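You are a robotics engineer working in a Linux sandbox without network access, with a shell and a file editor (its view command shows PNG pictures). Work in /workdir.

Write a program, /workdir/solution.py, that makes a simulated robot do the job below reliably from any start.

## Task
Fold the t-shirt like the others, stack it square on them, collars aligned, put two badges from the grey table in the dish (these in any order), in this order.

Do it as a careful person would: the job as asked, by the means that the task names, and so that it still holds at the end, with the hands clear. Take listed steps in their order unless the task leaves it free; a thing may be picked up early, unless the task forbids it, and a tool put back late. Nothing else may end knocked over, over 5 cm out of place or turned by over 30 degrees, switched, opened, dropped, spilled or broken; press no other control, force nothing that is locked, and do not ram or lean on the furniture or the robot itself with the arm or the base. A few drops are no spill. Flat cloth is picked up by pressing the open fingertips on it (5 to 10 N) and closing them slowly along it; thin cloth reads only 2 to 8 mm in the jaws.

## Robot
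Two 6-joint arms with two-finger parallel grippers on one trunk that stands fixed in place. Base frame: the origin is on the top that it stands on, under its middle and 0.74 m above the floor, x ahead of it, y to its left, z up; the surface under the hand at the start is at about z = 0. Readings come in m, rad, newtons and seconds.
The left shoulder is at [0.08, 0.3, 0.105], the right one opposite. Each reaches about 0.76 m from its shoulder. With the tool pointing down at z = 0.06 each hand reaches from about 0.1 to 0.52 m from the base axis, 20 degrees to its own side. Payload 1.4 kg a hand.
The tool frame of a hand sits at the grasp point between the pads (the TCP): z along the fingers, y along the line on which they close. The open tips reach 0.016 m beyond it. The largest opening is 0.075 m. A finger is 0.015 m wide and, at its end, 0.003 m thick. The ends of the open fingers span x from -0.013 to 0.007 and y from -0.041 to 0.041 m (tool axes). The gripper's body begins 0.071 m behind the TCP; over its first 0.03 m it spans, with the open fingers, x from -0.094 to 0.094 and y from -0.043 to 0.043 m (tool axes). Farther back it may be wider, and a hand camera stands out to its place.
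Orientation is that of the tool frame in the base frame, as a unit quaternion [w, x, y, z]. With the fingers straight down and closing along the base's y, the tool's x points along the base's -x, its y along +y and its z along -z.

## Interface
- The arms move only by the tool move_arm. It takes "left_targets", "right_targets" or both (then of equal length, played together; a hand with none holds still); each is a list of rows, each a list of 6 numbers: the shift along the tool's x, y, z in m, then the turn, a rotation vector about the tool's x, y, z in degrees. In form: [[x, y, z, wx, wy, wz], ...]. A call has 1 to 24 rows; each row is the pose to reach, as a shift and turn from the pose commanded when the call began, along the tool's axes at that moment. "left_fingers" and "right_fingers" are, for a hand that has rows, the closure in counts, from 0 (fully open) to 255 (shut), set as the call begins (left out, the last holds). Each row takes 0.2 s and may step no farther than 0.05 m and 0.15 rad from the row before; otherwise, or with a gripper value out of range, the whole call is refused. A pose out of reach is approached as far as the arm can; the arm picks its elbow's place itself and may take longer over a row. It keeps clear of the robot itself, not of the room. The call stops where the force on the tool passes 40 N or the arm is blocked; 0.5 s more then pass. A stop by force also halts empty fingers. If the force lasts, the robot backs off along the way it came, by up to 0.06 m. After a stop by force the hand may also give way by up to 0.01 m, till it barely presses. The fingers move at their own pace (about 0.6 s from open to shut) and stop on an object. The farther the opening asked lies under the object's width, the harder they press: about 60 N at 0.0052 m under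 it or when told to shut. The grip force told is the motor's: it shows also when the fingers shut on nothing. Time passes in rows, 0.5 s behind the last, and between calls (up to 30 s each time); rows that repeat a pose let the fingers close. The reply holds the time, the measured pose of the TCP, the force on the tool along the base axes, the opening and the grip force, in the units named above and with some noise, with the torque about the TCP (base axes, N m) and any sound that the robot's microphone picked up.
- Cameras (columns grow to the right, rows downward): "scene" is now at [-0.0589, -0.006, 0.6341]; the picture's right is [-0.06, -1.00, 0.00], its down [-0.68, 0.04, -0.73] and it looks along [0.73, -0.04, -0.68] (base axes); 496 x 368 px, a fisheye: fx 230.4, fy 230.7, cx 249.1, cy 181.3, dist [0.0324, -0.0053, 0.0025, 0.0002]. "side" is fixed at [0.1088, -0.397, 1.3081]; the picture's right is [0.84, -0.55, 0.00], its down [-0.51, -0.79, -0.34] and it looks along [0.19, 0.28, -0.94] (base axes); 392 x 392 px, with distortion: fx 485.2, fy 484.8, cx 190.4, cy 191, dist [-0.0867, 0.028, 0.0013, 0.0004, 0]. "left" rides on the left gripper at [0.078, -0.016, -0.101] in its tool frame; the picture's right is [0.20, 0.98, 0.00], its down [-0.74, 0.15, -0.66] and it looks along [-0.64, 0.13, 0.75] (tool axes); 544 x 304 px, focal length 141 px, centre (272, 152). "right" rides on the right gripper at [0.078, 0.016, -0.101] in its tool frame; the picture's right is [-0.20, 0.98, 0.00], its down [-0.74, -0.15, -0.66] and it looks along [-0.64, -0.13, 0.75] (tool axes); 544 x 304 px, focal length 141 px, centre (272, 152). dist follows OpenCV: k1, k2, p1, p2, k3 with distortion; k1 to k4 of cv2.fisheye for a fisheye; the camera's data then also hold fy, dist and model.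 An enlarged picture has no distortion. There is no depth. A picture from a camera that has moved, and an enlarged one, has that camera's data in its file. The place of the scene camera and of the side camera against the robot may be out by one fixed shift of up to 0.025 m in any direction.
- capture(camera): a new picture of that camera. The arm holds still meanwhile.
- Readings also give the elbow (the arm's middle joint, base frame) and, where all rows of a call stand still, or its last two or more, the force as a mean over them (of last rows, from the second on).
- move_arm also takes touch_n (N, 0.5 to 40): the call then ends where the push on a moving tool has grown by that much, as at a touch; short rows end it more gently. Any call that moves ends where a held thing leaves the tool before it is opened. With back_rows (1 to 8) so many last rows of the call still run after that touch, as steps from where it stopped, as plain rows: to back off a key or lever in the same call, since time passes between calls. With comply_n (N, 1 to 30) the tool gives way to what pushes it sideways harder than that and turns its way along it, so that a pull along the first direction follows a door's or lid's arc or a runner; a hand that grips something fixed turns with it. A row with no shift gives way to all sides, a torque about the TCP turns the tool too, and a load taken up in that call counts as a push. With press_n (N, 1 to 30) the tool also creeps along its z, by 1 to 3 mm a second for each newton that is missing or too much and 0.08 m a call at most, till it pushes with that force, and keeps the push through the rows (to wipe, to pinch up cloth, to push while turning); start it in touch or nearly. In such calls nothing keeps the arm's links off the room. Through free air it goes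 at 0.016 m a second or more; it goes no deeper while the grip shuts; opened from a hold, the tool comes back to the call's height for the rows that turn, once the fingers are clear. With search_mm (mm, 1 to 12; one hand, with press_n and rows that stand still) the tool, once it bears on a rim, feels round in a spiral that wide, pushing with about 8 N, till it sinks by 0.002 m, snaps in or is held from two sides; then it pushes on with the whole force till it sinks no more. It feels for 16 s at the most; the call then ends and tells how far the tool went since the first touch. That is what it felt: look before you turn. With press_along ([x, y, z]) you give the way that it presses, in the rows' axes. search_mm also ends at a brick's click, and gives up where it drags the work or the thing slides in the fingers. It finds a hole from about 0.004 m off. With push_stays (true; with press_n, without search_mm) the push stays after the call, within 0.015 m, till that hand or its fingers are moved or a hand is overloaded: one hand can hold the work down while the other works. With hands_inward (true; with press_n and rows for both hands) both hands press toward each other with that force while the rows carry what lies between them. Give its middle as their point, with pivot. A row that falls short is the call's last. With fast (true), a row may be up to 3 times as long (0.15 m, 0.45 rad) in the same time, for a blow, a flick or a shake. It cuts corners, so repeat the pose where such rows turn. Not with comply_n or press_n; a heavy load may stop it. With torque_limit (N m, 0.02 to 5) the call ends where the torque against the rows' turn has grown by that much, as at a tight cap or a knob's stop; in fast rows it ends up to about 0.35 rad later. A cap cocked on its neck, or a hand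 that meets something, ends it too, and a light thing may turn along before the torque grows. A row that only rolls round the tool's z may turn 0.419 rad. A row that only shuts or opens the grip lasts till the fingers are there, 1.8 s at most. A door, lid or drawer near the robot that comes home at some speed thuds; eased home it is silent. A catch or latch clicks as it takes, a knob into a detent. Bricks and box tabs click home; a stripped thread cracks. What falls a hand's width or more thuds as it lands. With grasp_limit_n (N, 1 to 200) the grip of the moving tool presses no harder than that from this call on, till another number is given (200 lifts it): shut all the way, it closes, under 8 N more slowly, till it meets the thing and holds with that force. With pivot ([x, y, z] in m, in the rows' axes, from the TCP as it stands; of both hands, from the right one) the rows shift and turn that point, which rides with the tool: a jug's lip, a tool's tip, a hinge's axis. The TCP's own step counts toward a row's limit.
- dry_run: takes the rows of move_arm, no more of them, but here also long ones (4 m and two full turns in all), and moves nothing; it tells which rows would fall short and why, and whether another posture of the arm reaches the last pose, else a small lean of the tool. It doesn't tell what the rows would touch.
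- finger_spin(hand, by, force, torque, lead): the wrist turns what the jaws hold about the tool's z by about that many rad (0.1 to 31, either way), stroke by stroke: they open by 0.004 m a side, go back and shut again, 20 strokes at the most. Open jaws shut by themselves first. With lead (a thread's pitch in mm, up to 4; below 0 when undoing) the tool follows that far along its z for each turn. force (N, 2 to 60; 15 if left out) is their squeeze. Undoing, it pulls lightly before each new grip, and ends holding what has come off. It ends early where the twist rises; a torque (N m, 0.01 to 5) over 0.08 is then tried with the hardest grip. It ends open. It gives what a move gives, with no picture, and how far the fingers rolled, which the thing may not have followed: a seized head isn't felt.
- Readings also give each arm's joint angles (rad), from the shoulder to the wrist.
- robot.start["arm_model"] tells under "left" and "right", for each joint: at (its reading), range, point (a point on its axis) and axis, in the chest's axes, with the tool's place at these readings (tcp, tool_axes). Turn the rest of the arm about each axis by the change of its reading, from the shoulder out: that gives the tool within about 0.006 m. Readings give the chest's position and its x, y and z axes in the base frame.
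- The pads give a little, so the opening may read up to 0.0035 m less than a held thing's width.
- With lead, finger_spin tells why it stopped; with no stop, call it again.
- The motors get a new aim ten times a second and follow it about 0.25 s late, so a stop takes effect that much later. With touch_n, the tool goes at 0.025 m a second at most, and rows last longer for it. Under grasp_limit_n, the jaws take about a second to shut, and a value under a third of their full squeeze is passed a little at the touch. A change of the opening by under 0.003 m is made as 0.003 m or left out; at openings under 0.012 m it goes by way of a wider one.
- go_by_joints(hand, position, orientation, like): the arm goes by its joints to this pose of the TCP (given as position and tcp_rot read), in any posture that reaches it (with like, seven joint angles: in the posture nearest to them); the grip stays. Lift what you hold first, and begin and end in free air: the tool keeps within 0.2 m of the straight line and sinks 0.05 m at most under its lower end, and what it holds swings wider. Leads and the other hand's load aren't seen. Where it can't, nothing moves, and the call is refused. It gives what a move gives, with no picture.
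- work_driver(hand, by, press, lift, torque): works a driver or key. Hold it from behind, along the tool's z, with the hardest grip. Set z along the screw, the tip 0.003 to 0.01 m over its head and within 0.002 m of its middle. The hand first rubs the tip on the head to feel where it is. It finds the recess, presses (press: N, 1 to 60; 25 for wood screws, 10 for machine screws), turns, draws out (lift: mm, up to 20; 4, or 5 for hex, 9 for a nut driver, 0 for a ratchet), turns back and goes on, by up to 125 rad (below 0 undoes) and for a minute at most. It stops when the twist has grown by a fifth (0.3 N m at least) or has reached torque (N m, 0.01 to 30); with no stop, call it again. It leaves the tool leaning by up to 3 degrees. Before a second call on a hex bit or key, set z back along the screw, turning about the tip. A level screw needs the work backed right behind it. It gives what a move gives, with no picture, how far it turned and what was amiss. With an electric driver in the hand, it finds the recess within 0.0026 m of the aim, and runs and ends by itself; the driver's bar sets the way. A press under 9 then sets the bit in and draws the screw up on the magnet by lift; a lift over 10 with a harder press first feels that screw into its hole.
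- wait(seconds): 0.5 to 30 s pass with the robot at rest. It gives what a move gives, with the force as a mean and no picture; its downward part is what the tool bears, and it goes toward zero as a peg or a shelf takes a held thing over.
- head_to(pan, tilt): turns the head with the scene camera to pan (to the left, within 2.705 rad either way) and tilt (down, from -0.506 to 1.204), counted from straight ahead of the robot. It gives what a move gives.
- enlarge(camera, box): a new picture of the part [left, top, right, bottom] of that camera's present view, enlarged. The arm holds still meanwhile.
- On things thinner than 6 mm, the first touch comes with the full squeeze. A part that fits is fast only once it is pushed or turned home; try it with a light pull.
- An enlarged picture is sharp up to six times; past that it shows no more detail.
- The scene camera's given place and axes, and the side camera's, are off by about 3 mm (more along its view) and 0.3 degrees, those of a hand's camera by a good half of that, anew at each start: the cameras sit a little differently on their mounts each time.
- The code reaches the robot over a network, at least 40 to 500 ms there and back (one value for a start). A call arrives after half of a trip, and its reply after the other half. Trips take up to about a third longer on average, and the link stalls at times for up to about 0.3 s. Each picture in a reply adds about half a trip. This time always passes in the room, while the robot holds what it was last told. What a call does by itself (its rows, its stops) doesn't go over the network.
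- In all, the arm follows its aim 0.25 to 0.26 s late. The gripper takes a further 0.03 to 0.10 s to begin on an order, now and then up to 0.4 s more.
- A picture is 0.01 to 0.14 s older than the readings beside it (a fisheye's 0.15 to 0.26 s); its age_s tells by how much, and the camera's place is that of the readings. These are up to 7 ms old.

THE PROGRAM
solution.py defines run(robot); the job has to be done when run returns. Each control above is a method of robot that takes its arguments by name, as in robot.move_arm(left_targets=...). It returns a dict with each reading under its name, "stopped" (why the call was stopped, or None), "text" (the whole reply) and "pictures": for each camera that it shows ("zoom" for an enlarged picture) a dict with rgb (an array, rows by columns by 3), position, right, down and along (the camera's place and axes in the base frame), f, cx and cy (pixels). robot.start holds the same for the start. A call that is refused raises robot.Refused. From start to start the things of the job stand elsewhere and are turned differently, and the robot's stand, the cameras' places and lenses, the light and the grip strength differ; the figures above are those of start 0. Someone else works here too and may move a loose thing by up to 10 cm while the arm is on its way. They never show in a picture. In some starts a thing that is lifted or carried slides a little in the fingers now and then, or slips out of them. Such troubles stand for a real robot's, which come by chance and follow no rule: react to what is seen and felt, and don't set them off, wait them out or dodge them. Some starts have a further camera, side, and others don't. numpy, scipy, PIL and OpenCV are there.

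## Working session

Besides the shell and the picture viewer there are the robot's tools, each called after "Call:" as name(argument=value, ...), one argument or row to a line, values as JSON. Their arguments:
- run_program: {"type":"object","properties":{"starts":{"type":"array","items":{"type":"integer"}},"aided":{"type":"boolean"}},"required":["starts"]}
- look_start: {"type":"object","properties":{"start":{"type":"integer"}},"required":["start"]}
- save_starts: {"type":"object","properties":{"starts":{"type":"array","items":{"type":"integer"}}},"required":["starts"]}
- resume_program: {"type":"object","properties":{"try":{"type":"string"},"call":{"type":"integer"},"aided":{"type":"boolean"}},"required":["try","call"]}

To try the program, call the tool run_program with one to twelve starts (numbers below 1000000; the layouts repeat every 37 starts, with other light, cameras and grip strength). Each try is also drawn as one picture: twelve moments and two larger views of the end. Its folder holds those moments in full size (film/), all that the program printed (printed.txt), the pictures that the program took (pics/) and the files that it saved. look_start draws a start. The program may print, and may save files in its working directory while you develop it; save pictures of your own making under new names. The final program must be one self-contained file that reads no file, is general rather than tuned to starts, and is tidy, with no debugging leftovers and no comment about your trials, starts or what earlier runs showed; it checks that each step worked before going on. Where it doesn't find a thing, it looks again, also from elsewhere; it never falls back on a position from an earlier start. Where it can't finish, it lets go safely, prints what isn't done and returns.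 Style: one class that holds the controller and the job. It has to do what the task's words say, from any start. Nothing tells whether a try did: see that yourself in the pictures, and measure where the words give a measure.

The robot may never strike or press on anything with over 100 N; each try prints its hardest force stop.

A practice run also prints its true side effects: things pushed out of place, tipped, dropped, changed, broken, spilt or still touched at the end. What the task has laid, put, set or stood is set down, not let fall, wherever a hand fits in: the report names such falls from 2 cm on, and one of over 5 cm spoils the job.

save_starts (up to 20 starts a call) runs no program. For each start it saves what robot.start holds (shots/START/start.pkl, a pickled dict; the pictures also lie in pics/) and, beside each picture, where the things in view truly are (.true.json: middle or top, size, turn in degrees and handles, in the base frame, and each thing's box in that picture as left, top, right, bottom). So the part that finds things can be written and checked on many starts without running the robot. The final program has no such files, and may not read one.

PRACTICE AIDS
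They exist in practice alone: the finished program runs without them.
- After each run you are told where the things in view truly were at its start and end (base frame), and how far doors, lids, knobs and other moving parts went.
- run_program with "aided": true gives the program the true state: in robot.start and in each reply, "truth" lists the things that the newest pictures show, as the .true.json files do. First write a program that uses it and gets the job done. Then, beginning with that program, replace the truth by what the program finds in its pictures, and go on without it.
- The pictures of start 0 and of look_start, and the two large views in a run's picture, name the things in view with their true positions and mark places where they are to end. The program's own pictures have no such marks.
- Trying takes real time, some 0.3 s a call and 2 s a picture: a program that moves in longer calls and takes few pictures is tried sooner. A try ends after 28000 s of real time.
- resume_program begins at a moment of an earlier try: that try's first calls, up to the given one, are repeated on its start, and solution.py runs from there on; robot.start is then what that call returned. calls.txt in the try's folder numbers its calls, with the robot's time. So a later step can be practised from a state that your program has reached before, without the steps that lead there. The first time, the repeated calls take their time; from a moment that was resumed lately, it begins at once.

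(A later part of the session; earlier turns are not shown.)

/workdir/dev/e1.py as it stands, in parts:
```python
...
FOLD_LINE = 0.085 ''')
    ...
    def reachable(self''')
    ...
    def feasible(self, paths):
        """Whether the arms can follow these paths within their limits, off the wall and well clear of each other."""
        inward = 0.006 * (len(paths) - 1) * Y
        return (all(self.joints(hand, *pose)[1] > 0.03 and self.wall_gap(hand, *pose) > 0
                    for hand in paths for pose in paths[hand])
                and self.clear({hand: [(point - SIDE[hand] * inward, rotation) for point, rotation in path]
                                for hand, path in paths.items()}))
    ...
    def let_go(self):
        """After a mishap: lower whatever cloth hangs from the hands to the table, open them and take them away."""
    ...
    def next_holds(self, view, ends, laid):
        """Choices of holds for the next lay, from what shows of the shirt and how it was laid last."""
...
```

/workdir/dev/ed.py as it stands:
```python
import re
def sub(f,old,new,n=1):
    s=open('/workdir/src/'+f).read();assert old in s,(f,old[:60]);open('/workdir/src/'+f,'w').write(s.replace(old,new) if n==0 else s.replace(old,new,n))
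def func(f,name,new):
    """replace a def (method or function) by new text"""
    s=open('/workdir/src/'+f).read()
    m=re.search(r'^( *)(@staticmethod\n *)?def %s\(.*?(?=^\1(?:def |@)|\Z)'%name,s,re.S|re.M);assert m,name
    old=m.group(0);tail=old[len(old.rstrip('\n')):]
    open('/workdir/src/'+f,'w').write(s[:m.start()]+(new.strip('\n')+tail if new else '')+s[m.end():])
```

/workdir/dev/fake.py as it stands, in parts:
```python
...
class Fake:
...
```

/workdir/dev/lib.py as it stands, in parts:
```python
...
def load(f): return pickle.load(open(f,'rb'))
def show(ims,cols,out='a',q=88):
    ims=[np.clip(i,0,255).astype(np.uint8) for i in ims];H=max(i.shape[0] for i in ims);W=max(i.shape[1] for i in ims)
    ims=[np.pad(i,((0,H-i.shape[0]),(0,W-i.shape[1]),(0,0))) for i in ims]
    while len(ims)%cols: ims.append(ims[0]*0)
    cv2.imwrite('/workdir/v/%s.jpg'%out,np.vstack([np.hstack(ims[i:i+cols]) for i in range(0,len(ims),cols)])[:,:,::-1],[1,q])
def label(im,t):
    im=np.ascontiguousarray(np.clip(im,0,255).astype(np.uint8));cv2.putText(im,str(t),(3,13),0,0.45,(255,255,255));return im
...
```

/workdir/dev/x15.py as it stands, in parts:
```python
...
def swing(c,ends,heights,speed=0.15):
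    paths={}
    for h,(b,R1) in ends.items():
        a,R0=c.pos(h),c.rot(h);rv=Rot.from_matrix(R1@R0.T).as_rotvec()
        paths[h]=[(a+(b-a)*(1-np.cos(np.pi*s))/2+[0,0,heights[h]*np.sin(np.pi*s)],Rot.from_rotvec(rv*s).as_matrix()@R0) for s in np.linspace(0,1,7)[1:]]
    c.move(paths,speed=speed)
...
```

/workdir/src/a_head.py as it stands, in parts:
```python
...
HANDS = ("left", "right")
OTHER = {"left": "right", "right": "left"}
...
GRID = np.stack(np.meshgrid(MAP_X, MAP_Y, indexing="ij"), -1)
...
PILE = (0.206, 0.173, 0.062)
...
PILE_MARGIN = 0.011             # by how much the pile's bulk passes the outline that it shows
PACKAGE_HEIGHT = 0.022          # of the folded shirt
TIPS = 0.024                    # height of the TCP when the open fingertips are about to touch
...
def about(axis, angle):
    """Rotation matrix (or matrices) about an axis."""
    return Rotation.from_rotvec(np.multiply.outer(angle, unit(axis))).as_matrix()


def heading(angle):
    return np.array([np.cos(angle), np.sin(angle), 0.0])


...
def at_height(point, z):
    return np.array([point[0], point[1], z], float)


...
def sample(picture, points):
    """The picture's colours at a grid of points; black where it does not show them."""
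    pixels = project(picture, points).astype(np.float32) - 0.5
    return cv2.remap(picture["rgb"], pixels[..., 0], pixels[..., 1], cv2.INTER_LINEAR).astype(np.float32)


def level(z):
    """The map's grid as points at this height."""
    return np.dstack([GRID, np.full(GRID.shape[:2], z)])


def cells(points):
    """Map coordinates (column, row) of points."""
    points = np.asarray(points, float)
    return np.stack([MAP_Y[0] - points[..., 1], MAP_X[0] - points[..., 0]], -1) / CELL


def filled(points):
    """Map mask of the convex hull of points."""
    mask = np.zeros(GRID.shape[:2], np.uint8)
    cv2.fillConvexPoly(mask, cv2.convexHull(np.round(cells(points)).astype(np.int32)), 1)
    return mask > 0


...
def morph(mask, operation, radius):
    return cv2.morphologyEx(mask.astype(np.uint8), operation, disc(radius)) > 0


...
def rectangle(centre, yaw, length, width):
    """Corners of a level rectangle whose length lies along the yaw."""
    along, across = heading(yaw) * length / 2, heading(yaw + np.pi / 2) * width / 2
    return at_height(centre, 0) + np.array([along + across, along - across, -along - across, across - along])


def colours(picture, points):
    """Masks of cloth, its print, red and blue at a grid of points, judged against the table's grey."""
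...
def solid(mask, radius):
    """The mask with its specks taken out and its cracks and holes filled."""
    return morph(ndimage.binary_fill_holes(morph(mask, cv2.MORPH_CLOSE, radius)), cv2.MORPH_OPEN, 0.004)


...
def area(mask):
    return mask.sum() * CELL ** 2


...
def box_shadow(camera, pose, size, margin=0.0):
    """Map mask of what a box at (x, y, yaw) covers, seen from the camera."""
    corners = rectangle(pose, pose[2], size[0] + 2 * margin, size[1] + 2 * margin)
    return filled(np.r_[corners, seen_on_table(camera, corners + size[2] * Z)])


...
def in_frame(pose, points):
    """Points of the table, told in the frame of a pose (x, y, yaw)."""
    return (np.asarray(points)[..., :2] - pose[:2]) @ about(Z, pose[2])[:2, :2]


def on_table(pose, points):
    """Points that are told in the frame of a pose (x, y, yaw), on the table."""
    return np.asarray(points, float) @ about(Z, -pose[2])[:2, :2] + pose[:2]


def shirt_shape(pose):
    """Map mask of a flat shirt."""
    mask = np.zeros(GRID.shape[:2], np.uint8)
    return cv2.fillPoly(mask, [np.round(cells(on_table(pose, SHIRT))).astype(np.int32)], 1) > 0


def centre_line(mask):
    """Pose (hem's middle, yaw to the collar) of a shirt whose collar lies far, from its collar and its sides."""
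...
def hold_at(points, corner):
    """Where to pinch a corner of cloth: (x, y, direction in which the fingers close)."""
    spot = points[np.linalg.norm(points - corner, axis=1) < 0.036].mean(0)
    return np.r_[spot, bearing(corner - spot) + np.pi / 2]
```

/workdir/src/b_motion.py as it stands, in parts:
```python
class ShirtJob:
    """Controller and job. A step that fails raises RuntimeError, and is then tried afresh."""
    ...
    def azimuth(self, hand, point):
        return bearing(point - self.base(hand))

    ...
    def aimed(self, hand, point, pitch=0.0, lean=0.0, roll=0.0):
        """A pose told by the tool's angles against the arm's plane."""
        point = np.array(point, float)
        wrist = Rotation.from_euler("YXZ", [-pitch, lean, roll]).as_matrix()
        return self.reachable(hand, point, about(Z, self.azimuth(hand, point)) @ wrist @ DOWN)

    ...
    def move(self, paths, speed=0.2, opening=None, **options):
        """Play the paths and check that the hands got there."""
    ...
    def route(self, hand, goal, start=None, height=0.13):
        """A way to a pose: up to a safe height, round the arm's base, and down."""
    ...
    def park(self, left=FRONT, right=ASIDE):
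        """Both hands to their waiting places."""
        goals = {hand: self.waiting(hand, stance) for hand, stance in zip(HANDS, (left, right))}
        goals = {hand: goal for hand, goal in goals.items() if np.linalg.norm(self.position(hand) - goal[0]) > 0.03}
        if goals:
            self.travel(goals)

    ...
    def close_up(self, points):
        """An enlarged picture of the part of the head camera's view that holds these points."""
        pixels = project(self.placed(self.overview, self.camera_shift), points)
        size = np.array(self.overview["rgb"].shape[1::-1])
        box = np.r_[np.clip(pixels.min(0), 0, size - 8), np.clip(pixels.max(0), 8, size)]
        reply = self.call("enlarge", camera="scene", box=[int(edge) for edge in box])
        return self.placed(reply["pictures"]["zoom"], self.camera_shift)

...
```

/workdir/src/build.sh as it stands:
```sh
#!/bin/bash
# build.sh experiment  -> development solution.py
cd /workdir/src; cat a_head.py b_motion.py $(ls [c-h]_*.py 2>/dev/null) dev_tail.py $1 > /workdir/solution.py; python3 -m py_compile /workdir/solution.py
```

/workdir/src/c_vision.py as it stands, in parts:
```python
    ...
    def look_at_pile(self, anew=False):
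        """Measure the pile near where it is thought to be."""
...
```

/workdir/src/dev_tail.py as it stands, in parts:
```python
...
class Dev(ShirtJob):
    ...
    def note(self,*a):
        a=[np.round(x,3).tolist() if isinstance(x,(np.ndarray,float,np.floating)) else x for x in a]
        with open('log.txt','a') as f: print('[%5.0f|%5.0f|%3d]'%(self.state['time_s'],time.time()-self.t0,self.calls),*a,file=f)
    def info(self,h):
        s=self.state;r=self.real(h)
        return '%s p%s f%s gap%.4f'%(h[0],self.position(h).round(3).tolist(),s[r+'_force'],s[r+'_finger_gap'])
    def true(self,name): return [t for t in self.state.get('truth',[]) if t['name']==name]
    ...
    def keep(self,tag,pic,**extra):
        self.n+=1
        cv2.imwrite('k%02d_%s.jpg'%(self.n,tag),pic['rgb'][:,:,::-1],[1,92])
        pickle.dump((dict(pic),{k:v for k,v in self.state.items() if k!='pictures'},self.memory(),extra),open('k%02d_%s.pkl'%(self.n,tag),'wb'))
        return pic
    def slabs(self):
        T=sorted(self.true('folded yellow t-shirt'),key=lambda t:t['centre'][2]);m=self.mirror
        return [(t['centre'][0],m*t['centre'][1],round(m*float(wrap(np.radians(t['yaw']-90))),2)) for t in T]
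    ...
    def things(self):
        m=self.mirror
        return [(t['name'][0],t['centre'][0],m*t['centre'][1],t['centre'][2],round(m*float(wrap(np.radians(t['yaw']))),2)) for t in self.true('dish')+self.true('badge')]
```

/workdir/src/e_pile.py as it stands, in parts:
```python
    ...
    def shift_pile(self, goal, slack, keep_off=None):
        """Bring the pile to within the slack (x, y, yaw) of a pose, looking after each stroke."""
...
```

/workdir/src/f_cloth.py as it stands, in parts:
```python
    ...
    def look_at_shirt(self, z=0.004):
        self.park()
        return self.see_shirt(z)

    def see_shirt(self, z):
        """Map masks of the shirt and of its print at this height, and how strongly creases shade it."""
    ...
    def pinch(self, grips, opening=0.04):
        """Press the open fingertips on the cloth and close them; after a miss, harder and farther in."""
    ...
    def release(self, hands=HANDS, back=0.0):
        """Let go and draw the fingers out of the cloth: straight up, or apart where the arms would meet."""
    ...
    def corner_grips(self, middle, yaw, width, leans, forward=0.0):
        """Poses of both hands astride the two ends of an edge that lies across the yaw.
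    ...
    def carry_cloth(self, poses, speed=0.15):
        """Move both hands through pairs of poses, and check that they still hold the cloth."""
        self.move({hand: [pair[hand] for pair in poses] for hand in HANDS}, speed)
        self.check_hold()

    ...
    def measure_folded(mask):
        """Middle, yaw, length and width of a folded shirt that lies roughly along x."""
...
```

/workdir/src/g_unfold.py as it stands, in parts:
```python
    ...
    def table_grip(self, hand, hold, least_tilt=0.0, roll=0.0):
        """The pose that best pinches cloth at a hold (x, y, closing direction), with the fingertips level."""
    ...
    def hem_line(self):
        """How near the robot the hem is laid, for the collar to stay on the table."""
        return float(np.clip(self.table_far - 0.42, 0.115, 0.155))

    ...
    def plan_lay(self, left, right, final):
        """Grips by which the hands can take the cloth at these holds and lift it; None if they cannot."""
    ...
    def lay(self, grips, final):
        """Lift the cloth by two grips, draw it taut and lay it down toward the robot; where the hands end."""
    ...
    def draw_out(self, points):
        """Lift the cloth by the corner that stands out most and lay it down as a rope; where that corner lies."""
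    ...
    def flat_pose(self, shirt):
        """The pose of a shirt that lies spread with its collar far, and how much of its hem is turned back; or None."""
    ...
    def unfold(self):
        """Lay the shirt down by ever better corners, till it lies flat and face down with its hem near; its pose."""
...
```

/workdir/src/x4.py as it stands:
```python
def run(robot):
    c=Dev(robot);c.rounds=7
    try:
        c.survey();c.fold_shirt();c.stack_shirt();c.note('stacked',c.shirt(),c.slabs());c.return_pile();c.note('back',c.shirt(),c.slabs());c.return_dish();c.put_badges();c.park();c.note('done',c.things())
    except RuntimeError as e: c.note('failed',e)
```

```bash
cd /workdir/dev; cat > e2.py <<'E'
from ed import *
open('/workdir/src/h_fold.py','w').write('''
    # ---------------------------------------------------------------- folding

    def side_swing(self, hand, pose, side, spot, tilt, lean):
        """The grip at a spot of the shirt's side, and the arc that takes it over the fold line."""
        place = at_height(on_table(pose, spot * [1, side]), 0)
        point, rotation = self.table_grip(hand, np.r_[place[:2], self.azimuth(hand, place) + np.pi / 2], tilt)
        radius = spot[1] - FOLD_LINE
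        shift = -side * (2 * radius - 0.02) * heading(pose[2] + np.pi / 2) + 0.008 * Z
        return [self.reachable(hand, point + shift * (1 - np.cos(angle)) / 2 + 0.7 * radius * np.sin(angle) * Z,
                               about(heading(pose[2]), side * lean * angle / np.pi) @ rotation)
                for angle in np.linspace(0, np.pi, 7)]

    def plan_side(self, pose, side, sleeve, hem):
        """The hands' arcs for the spots at the sleeve and at the hem, of which one may be None."""
        own = HANDS[side < 0]
        for hands, tilts in ((own, OTHER[own]), (0.45, 0.62)), ((OTHER[own], own), (0.45, 0.0)), ((own, OTHER[own]), (0.0, 0.62)):
            with contextlib.suppress(RuntimeError):
                swings = {hand: self.side_swing(hand, pose, side, spot, tilt, lean)
                          for hand, spot, tilt, lean in zip(hands, (sleeve, hem), tilts, (0.35, 0.0)) if spot is not None}
                if self.feasible({hand: self.route(hand, swing[0], height=0.12) + swing[1:] for hand, swing in swings.items()}):
                    self.note('side', side, hands, tilts, sleeve, hem)
                    return swings
                self.note('no side', hands, self.state['text'][-200:])
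        raise RuntimeError("the hands cannot reach the shirt's side")

    def fold_side(self, pose, side):
        """Turn one side of the flat shirt over its middle, by the sleeve and the hem's corner, till neither stands out."""
        for _ in range(3):
            cloth = self.look_at_shirt()["cloth"]
            local = in_frame(pose, GRID[cloth]) * [1, side]
            self.note('profile', side, in_frame(pose, centre_line(cloth)), [np.percentile(local[np.abs(local[:, 0] - u) < 0.01, 1], [1, 99]).round(3).tolist() for u in (0.05, 0.12, 0.2, 0.28, 0.36) if np.any(np.abs(local[:, 0] - u) < 0.01)])
            beyond = local[:, 1] > FOLD_LINE + 0.04
            upper, lower = local[beyond & (local[:, 0] > 0.2)], local[beyond & (local[:, 0] < 0.12)]
            sleeve = hold_at(local, upper[np.argmax(upper @ [0.6, 1])])[:2] if len(upper) > 40 else None
            hem = lower[np.argmax(lower @ [-1, 1])] + [0.022, -0.012] if len(lower) > 40 else None
            if sleeve is None and hem is None:
                return
            swings = self.plan_side(pose, side, sleeve, hem)
            self.pinch({hand: swing[0] for hand, swing in swings.items()})
            self.move({hand: swing[1:] for hand, swing in swings.items()}, speed=0.15)
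            self.release(list(swings))
        raise RuntimeError("the shirt's side does not stay folded")

    def fold_in_half(self):
        """Lift the shoulders of the folded strip and lay them over its hem."""
        shirt = self.look_at_shirt(0.008)["cloth"]
        middle, yaw, length, width = self.measure_folded(shirt)
        along, strip = heading(yaw), np.r_[middle[:2], yaw]
        self.note('strip', middle, yaw, length, width, self.calls)
        if length < 0.33 or width > 0.24:
            raise RuntimeError("the shirt does not lie as a strip")
        edge = middle + min(length / 2 - 0.018, (self.table_far - 0.018 - middle[0]) / along[0]) * along
        span = min(width, 0.19) - 0.035
        self.pinch(self.corner_grips(edge + (TIPS + 0.002) * Z, yaw, span, (0.7, 0.7)))
        span += 0.008
        self.carry_cloth([self.corner_grips(edge + z * Z, yaw, span, (0.6, 0.6), forward)
                          for z, forward in ((0.12, 0.3), (0.25, 0.7))])
        hem = np.percentile(in_frame(strip, GRID[self.see_shirt(0.008)["cloth"]])[:, 0], 0.5)
        self.note('hem', hem)
        self.carry_cloth([self.corner_grips(middle + (hem + length - 0.435 + ahead) * along + z * Z, yaw, span, (lean, lean), forward)
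                          for ahead, z, lean, forward in ((0.17, 0.2, 0.5, 0.9), (0.07, 0.125, 0.45, 1.0), (0.0, 0.06, 0.4, 1.0))])
        self.release(back=0.03)

    def look_at_package(self):
        """Pose and size of the folded shirt and the place of its print on it, if it is folded like the others."""
        view = self.look_at_shirt(0.012)
        middle, yaw, length, width = self.measure_folded(view["cloth"])
        pose = np.r_[middle[:2], yaw]
        if area(view["print"]) < 0.003:
            raise RuntimeError("the folded shirt does not show its front")
        mark = in_frame(pose, GRID[view["print"]].mean(0))
        fill = area(view["cloth"]) / length / width
        self.note('package', pose, length, width, fill, area(view["print"]), mark, view["creases"], self.shirt(), self.calls)
        if not (0.19 < length < 0.26 and 0.15 < width < 0.22 and fill > 0.85 and abs(mark[1]) < 0.03):
            raise RuntimeError("the shirt is not folded neatly")
        return pose, length, width, mark

    # ---------------------------------------------------------------- stacking

    def stack(self):
        """Lift the folded shirt by the corners of its fold and draw it onto the pile."""
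        pose, length, width, mark = self.look_at_package()
        yaw, inset, span, leans = pose[2], 0.018, width - 0.036, (0.2, 0.7)
        edge = at_height(pose, 0) + (length / 2 - inset) * heading(yaw)
        self.pinch(self.corner_grips(edge + (TIPS + 0.002) * Z, yaw, span, leans), opening=0.05)
        span += 0.008
        self.carry_cloth([self.corner_grips(edge - back * heading(yaw) + z * Z, yaw, span, leans, forward)
                          for back, z, forward in ((0.01, 0.1, 0.1), (0.06, 0.19, 0.3), (0.12, 0.3, 0.5))])
        self.keep('hang', self.close_up([[0.3, y, z] for y in (-0.2, 0.35) for z in (0, 0.4)]))

        def over_pile(ahead, z, forward):
            spot = at_height(self.pile, PILE[2] + z) + ahead * heading(self.pile[2])
            return self.corner_grips(spot, self.pile[2], span, leans, forward)

        near, far = -PILE[0] / 2 - PILE_MARGIN, length / 2 - inset
        self.carry_cloth([over_pile(near - 0.015, 0.24, 0.5), over_pile(near - 0.015, 0.19, 0.4)])
        self.keep('hang', self.close_up([[0.3, y, z] for y in (0.0, 0.45) for z in (0, 0.35)]))
        self.stacked = True
        self.carry_cloth([over_pile(near + 0.06, 0.155, 0.3), over_pile(near + 0.14, 0.095, 0.1),
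                          over_pile(far, TIPS + 0.008, 0.0)], speed=0.12)
        self.note('laid', self.info('left'), self.info('right'))
        self.release(back=0.02)
        self.check_stack(mark)

    def check_stack(self, mark):
        """See that the print shows where it should on the pile, and that no cloth stands out."""
        self.park()
        picture = self.keep('stack', self.close_up(rectangle(self.pile, 0, 0.4, 0.4) + 0.05 * Z))
        size = (*PILE[:2], PILE[2] + PACKAGE_HEIGHT)
        bounds = box_shadow(picture["position"], self.pile, size, PILE_MARGIN + 0.02)
        stray = solid(colours(picture, level(0))["cloth"], 0.004) & ~bounds & (GRID[..., 0] < self.table_far + 0.08)
        marks = colours(picture, level(PILE[2] + 0.014))["print"] & filled(rectangle(self.pile, self.pile[2], 0.24, 0.19))
        offset = in_frame(self.pile, GRID[marks].mean(0)) - mark if marks.any() else np.ones(2)
        self.note('stacked', area(stray), area(marks), offset, self.pile, self.slabs(), self.shirt(), [(t['centre'], t['size'], t['yaw']) for t in self.true('yellow t-shirt')])
        if area(stray) > 0.002 or np.abs(offset).max() > 0.04:
            raise RuntimeError("the shirt does not lie square on the pile")

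    def unstack(self):
        """Take the shirt off the pile again."""
        self.park()
        try:
            self.see_shirt(0.004)
        except RuntimeError:
            self.cloth_middle = self.pile[:2]
            self.pinch({"left": self.aimed("left", at_height(self.pile, PILE[2] + TIPS + 0.008))})
            self.move({"left": [self.aimed("left", at_height(self.pile, 0.42), 0.7)]})
            self.let_go()
        else:
            self.draw_out(GRID[self.see_shirt(0.004)["cloth"]])
        self.stacked = False

    # ---------------------------------------------------------------- the job

    def make_room(self):
        """Slide the pile aside if the spread shirt would reach it."""
        pile = self.look_at_pile()
        spread = morph(shirt_shape(np.array([self.hem_line() - 0.02, self.middle, 0.0])), cv2.MORPH_DILATE, 0.012)
        if area(spread & filled(rectangle(pile, pile[2], *np.add(PILE[:2], 2 * PILE_MARGIN)))) > 0.001:
            self.shift_pile(np.array([0.28, min(self.middle + 0.335, self.table_left - 0.19), 0.0]), [0.03, 0.02, 0.2])

    def fetch_pile(self):
        """Slide the pile to where both hands reach over it."""
        keep_off = morph(self.look_at_shirt(0.012)["cloth"], cv2.MORPH_DILATE, 0.02)
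        self.shift_pile(np.array([0.365, np.clip(self.table_left - 0.235, 0.22, 0.27), 0.0]), [0.03, 0.03, 0.25], keep_off)

    def return_pile(self):
        if self.pile_home is not None:
            self.shift_pile(self.pile_home, [0.025, 0.025, 0.25])

    def attempt(self, step, *arguments, tries=3):
        """Carry out a step; after a failure let go and begin it again."""
        for remaining in reversed(range(tries)):
            try:
                return step(*arguments)
            except RuntimeError as error:
                print(f"{step.__name__}: {error}")
                self.note('FAIL', step.__name__, error)
                self.let_go()
                if not remaining:
                    raise

    def fold_and_stack(self):
        if self.stacked:
            self.attempt(self.unstack)
        self.attempt(self.make_room)
        self.attempt(self.clear_table)
        pose = self.unfold()
        self.note('unfolded', self.calls)
        for side in -1, 1:
            self.attempt(self.fold_side, pose, side)
        self.attempt(self.fold_in_half, tries=2)
        self.look_at_package()
        self.attempt(self.fetch_pile)
        self.note('stacking', self.calls)
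        self.attempt(self.stack, tries=2)

    def work(self):
        """Do the job, and tell what is left undone."""
        try:
            self.attempt(self.survey)
        except RuntimeError:
            print("Nothing is done: the table and the pile were not found.")
            return
        for step, undone in ((self.fold_and_stack, "the shirt is not folded and stacked"),
                             (self.return_pile, "the pile is not back in its place"),
                             (self.return_dish, "the dish is not back in its place"),
                             (self.put_badges, "the two badges are not in the dish"),
                             (self.park, "the hands are not back at rest")):
            try:
                self.attempt(step, tries=self.tries if step == self.fold_and_stack else 3)
            except RuntimeError:
                print(f"Not done: {undone}.")
''')
func('f_cloth.py','stack','')
s=open('/workdir/src/f_cloth.py').read().rstrip('\n')+'\n';open('/workdir/src/f_cloth.py','w').write(s)
open('/workdir/src/x4.py','w').write('''def run(robot):
    c=Dev(robot);c.rounds=11;c.tries=1
    c.work();c.note('done',c.things(),c.slabs(),c.shirt())
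''')
E
python3 e2.py; ../src/build.sh x4.py; tail -5 ../src/f_cloth.py; cat > t_flow.py <<'E'
from fake import *
np.set_printoptions(precision=2,suppress=True,linewidth=200)
ims=[]
for f in sorted(glob.glob('/workdir/runs/%s*/k*_shirt.pkl'%sys.argv[1])):
    pic,st,mem,_=load(f);r=Fake(st);c=S.ShirtJob(r);c.__dict__.update(mem);c.note=lambda *a:None;c.keep=lambda t,p:p;c.info=lambda h:'';c.shirt=lambda:'';c.calls=0
    c.close_up=lambda p:pic;c.sag=lambda:0.0;v=c.see_shirt(0.004)
    ch=c.next_holds(v,[],[])
    if not ch: continue
    for l,rr,k in ch:
        g=c.plan_lay(l,rr,k=='hem')
        if g: break
    if not g: print('none',f);continue
    e=c.lay(g,k=='hem');c.park();c.let_go()
    if c.flat_pose(v['cloth']):
        for sd in -1,1:
            try: c.fold_side(c.flat_pose(v['cloth'])[0],sd)
            except RuntimeError as e: print(f[-25:],e)
    im=np.ascontiguousarray(S.sample(pic,S.level(0.004)).clip(0,255).astype(np.uint8))
    for h,col in zip(S.HANDS,((255,0,0),(0,0,255))):
        p,R=g[h];cv2.line(im,*[tuple(S.cells(p+s*0.02*R[:,1]).astype(int).tolist()) for s in(1,-1)],col,2)
    ims.append(label(cv2.resize(im[30:320,255:615],None,fx=0.68,fy=0.68),f[f.index('start')+5:-10]+' '+k+' %.4f'%S.area(v['stripes'])))
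show(ims,8,'a')
E
python3 t_flow.py 042
```

```text
            axes = about(Z, yaw)[:2, :2]
            low, high = np.percentile(points @ axes, [1, 99], axis=0)
            if best is None or np.prod(high - low) < np.prod(best[2]):
                best = at_height(axes @ (low + high) / 2, 0), yaw, high - low
        return best[0], best[1], *(best[2] / 0.98)
/042_start0/k24_shirt.pkl the shirt's side does not stay folded
/042_start0/k24_shirt.pkl the shirt's side does not stay folded
/042_start0/k25_shirt.pkl the shirt's side does not stay folded
/042_start0/k25_shirt.pkl the shirt's side does not stay folded
/042_start2/k20_shirt.pkl the shirt's side does not stay folded
/042_start2/k20_shirt.pkl the shirt's side does not stay folded
/042_start2/k21_shirt.pkl the shirt's side does not stay folded
/042_start2/k21_shirt.pkl the shirt's side does not stay folded
042_start20/k23_shirt.pkl the shirt's side does not stay folded
042_start20/k23_shirt.pkl the shirt's side does not stay folded
042_start20/k24_shirt.pkl the shirt's side does not stay folded
042_start20/k24_shirt.pkl the shirt's side does not stay folded
042_start23/k28_shirt.pkl the shirt's side does not stay folded
042_start23/k28_shirt.pkl the shirt's side does not stay folded
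/042_start9/k26_shirt.pkl the shirt's side does not stay folded
/042_start9/k26_shirt.pkl the shirt's side does not stay folded
/042_start9/k27_shirt.pkl the shirt's side does not stay folded
/042_start9/k27_shirt.pkl the shirt's side does not stay folded
```

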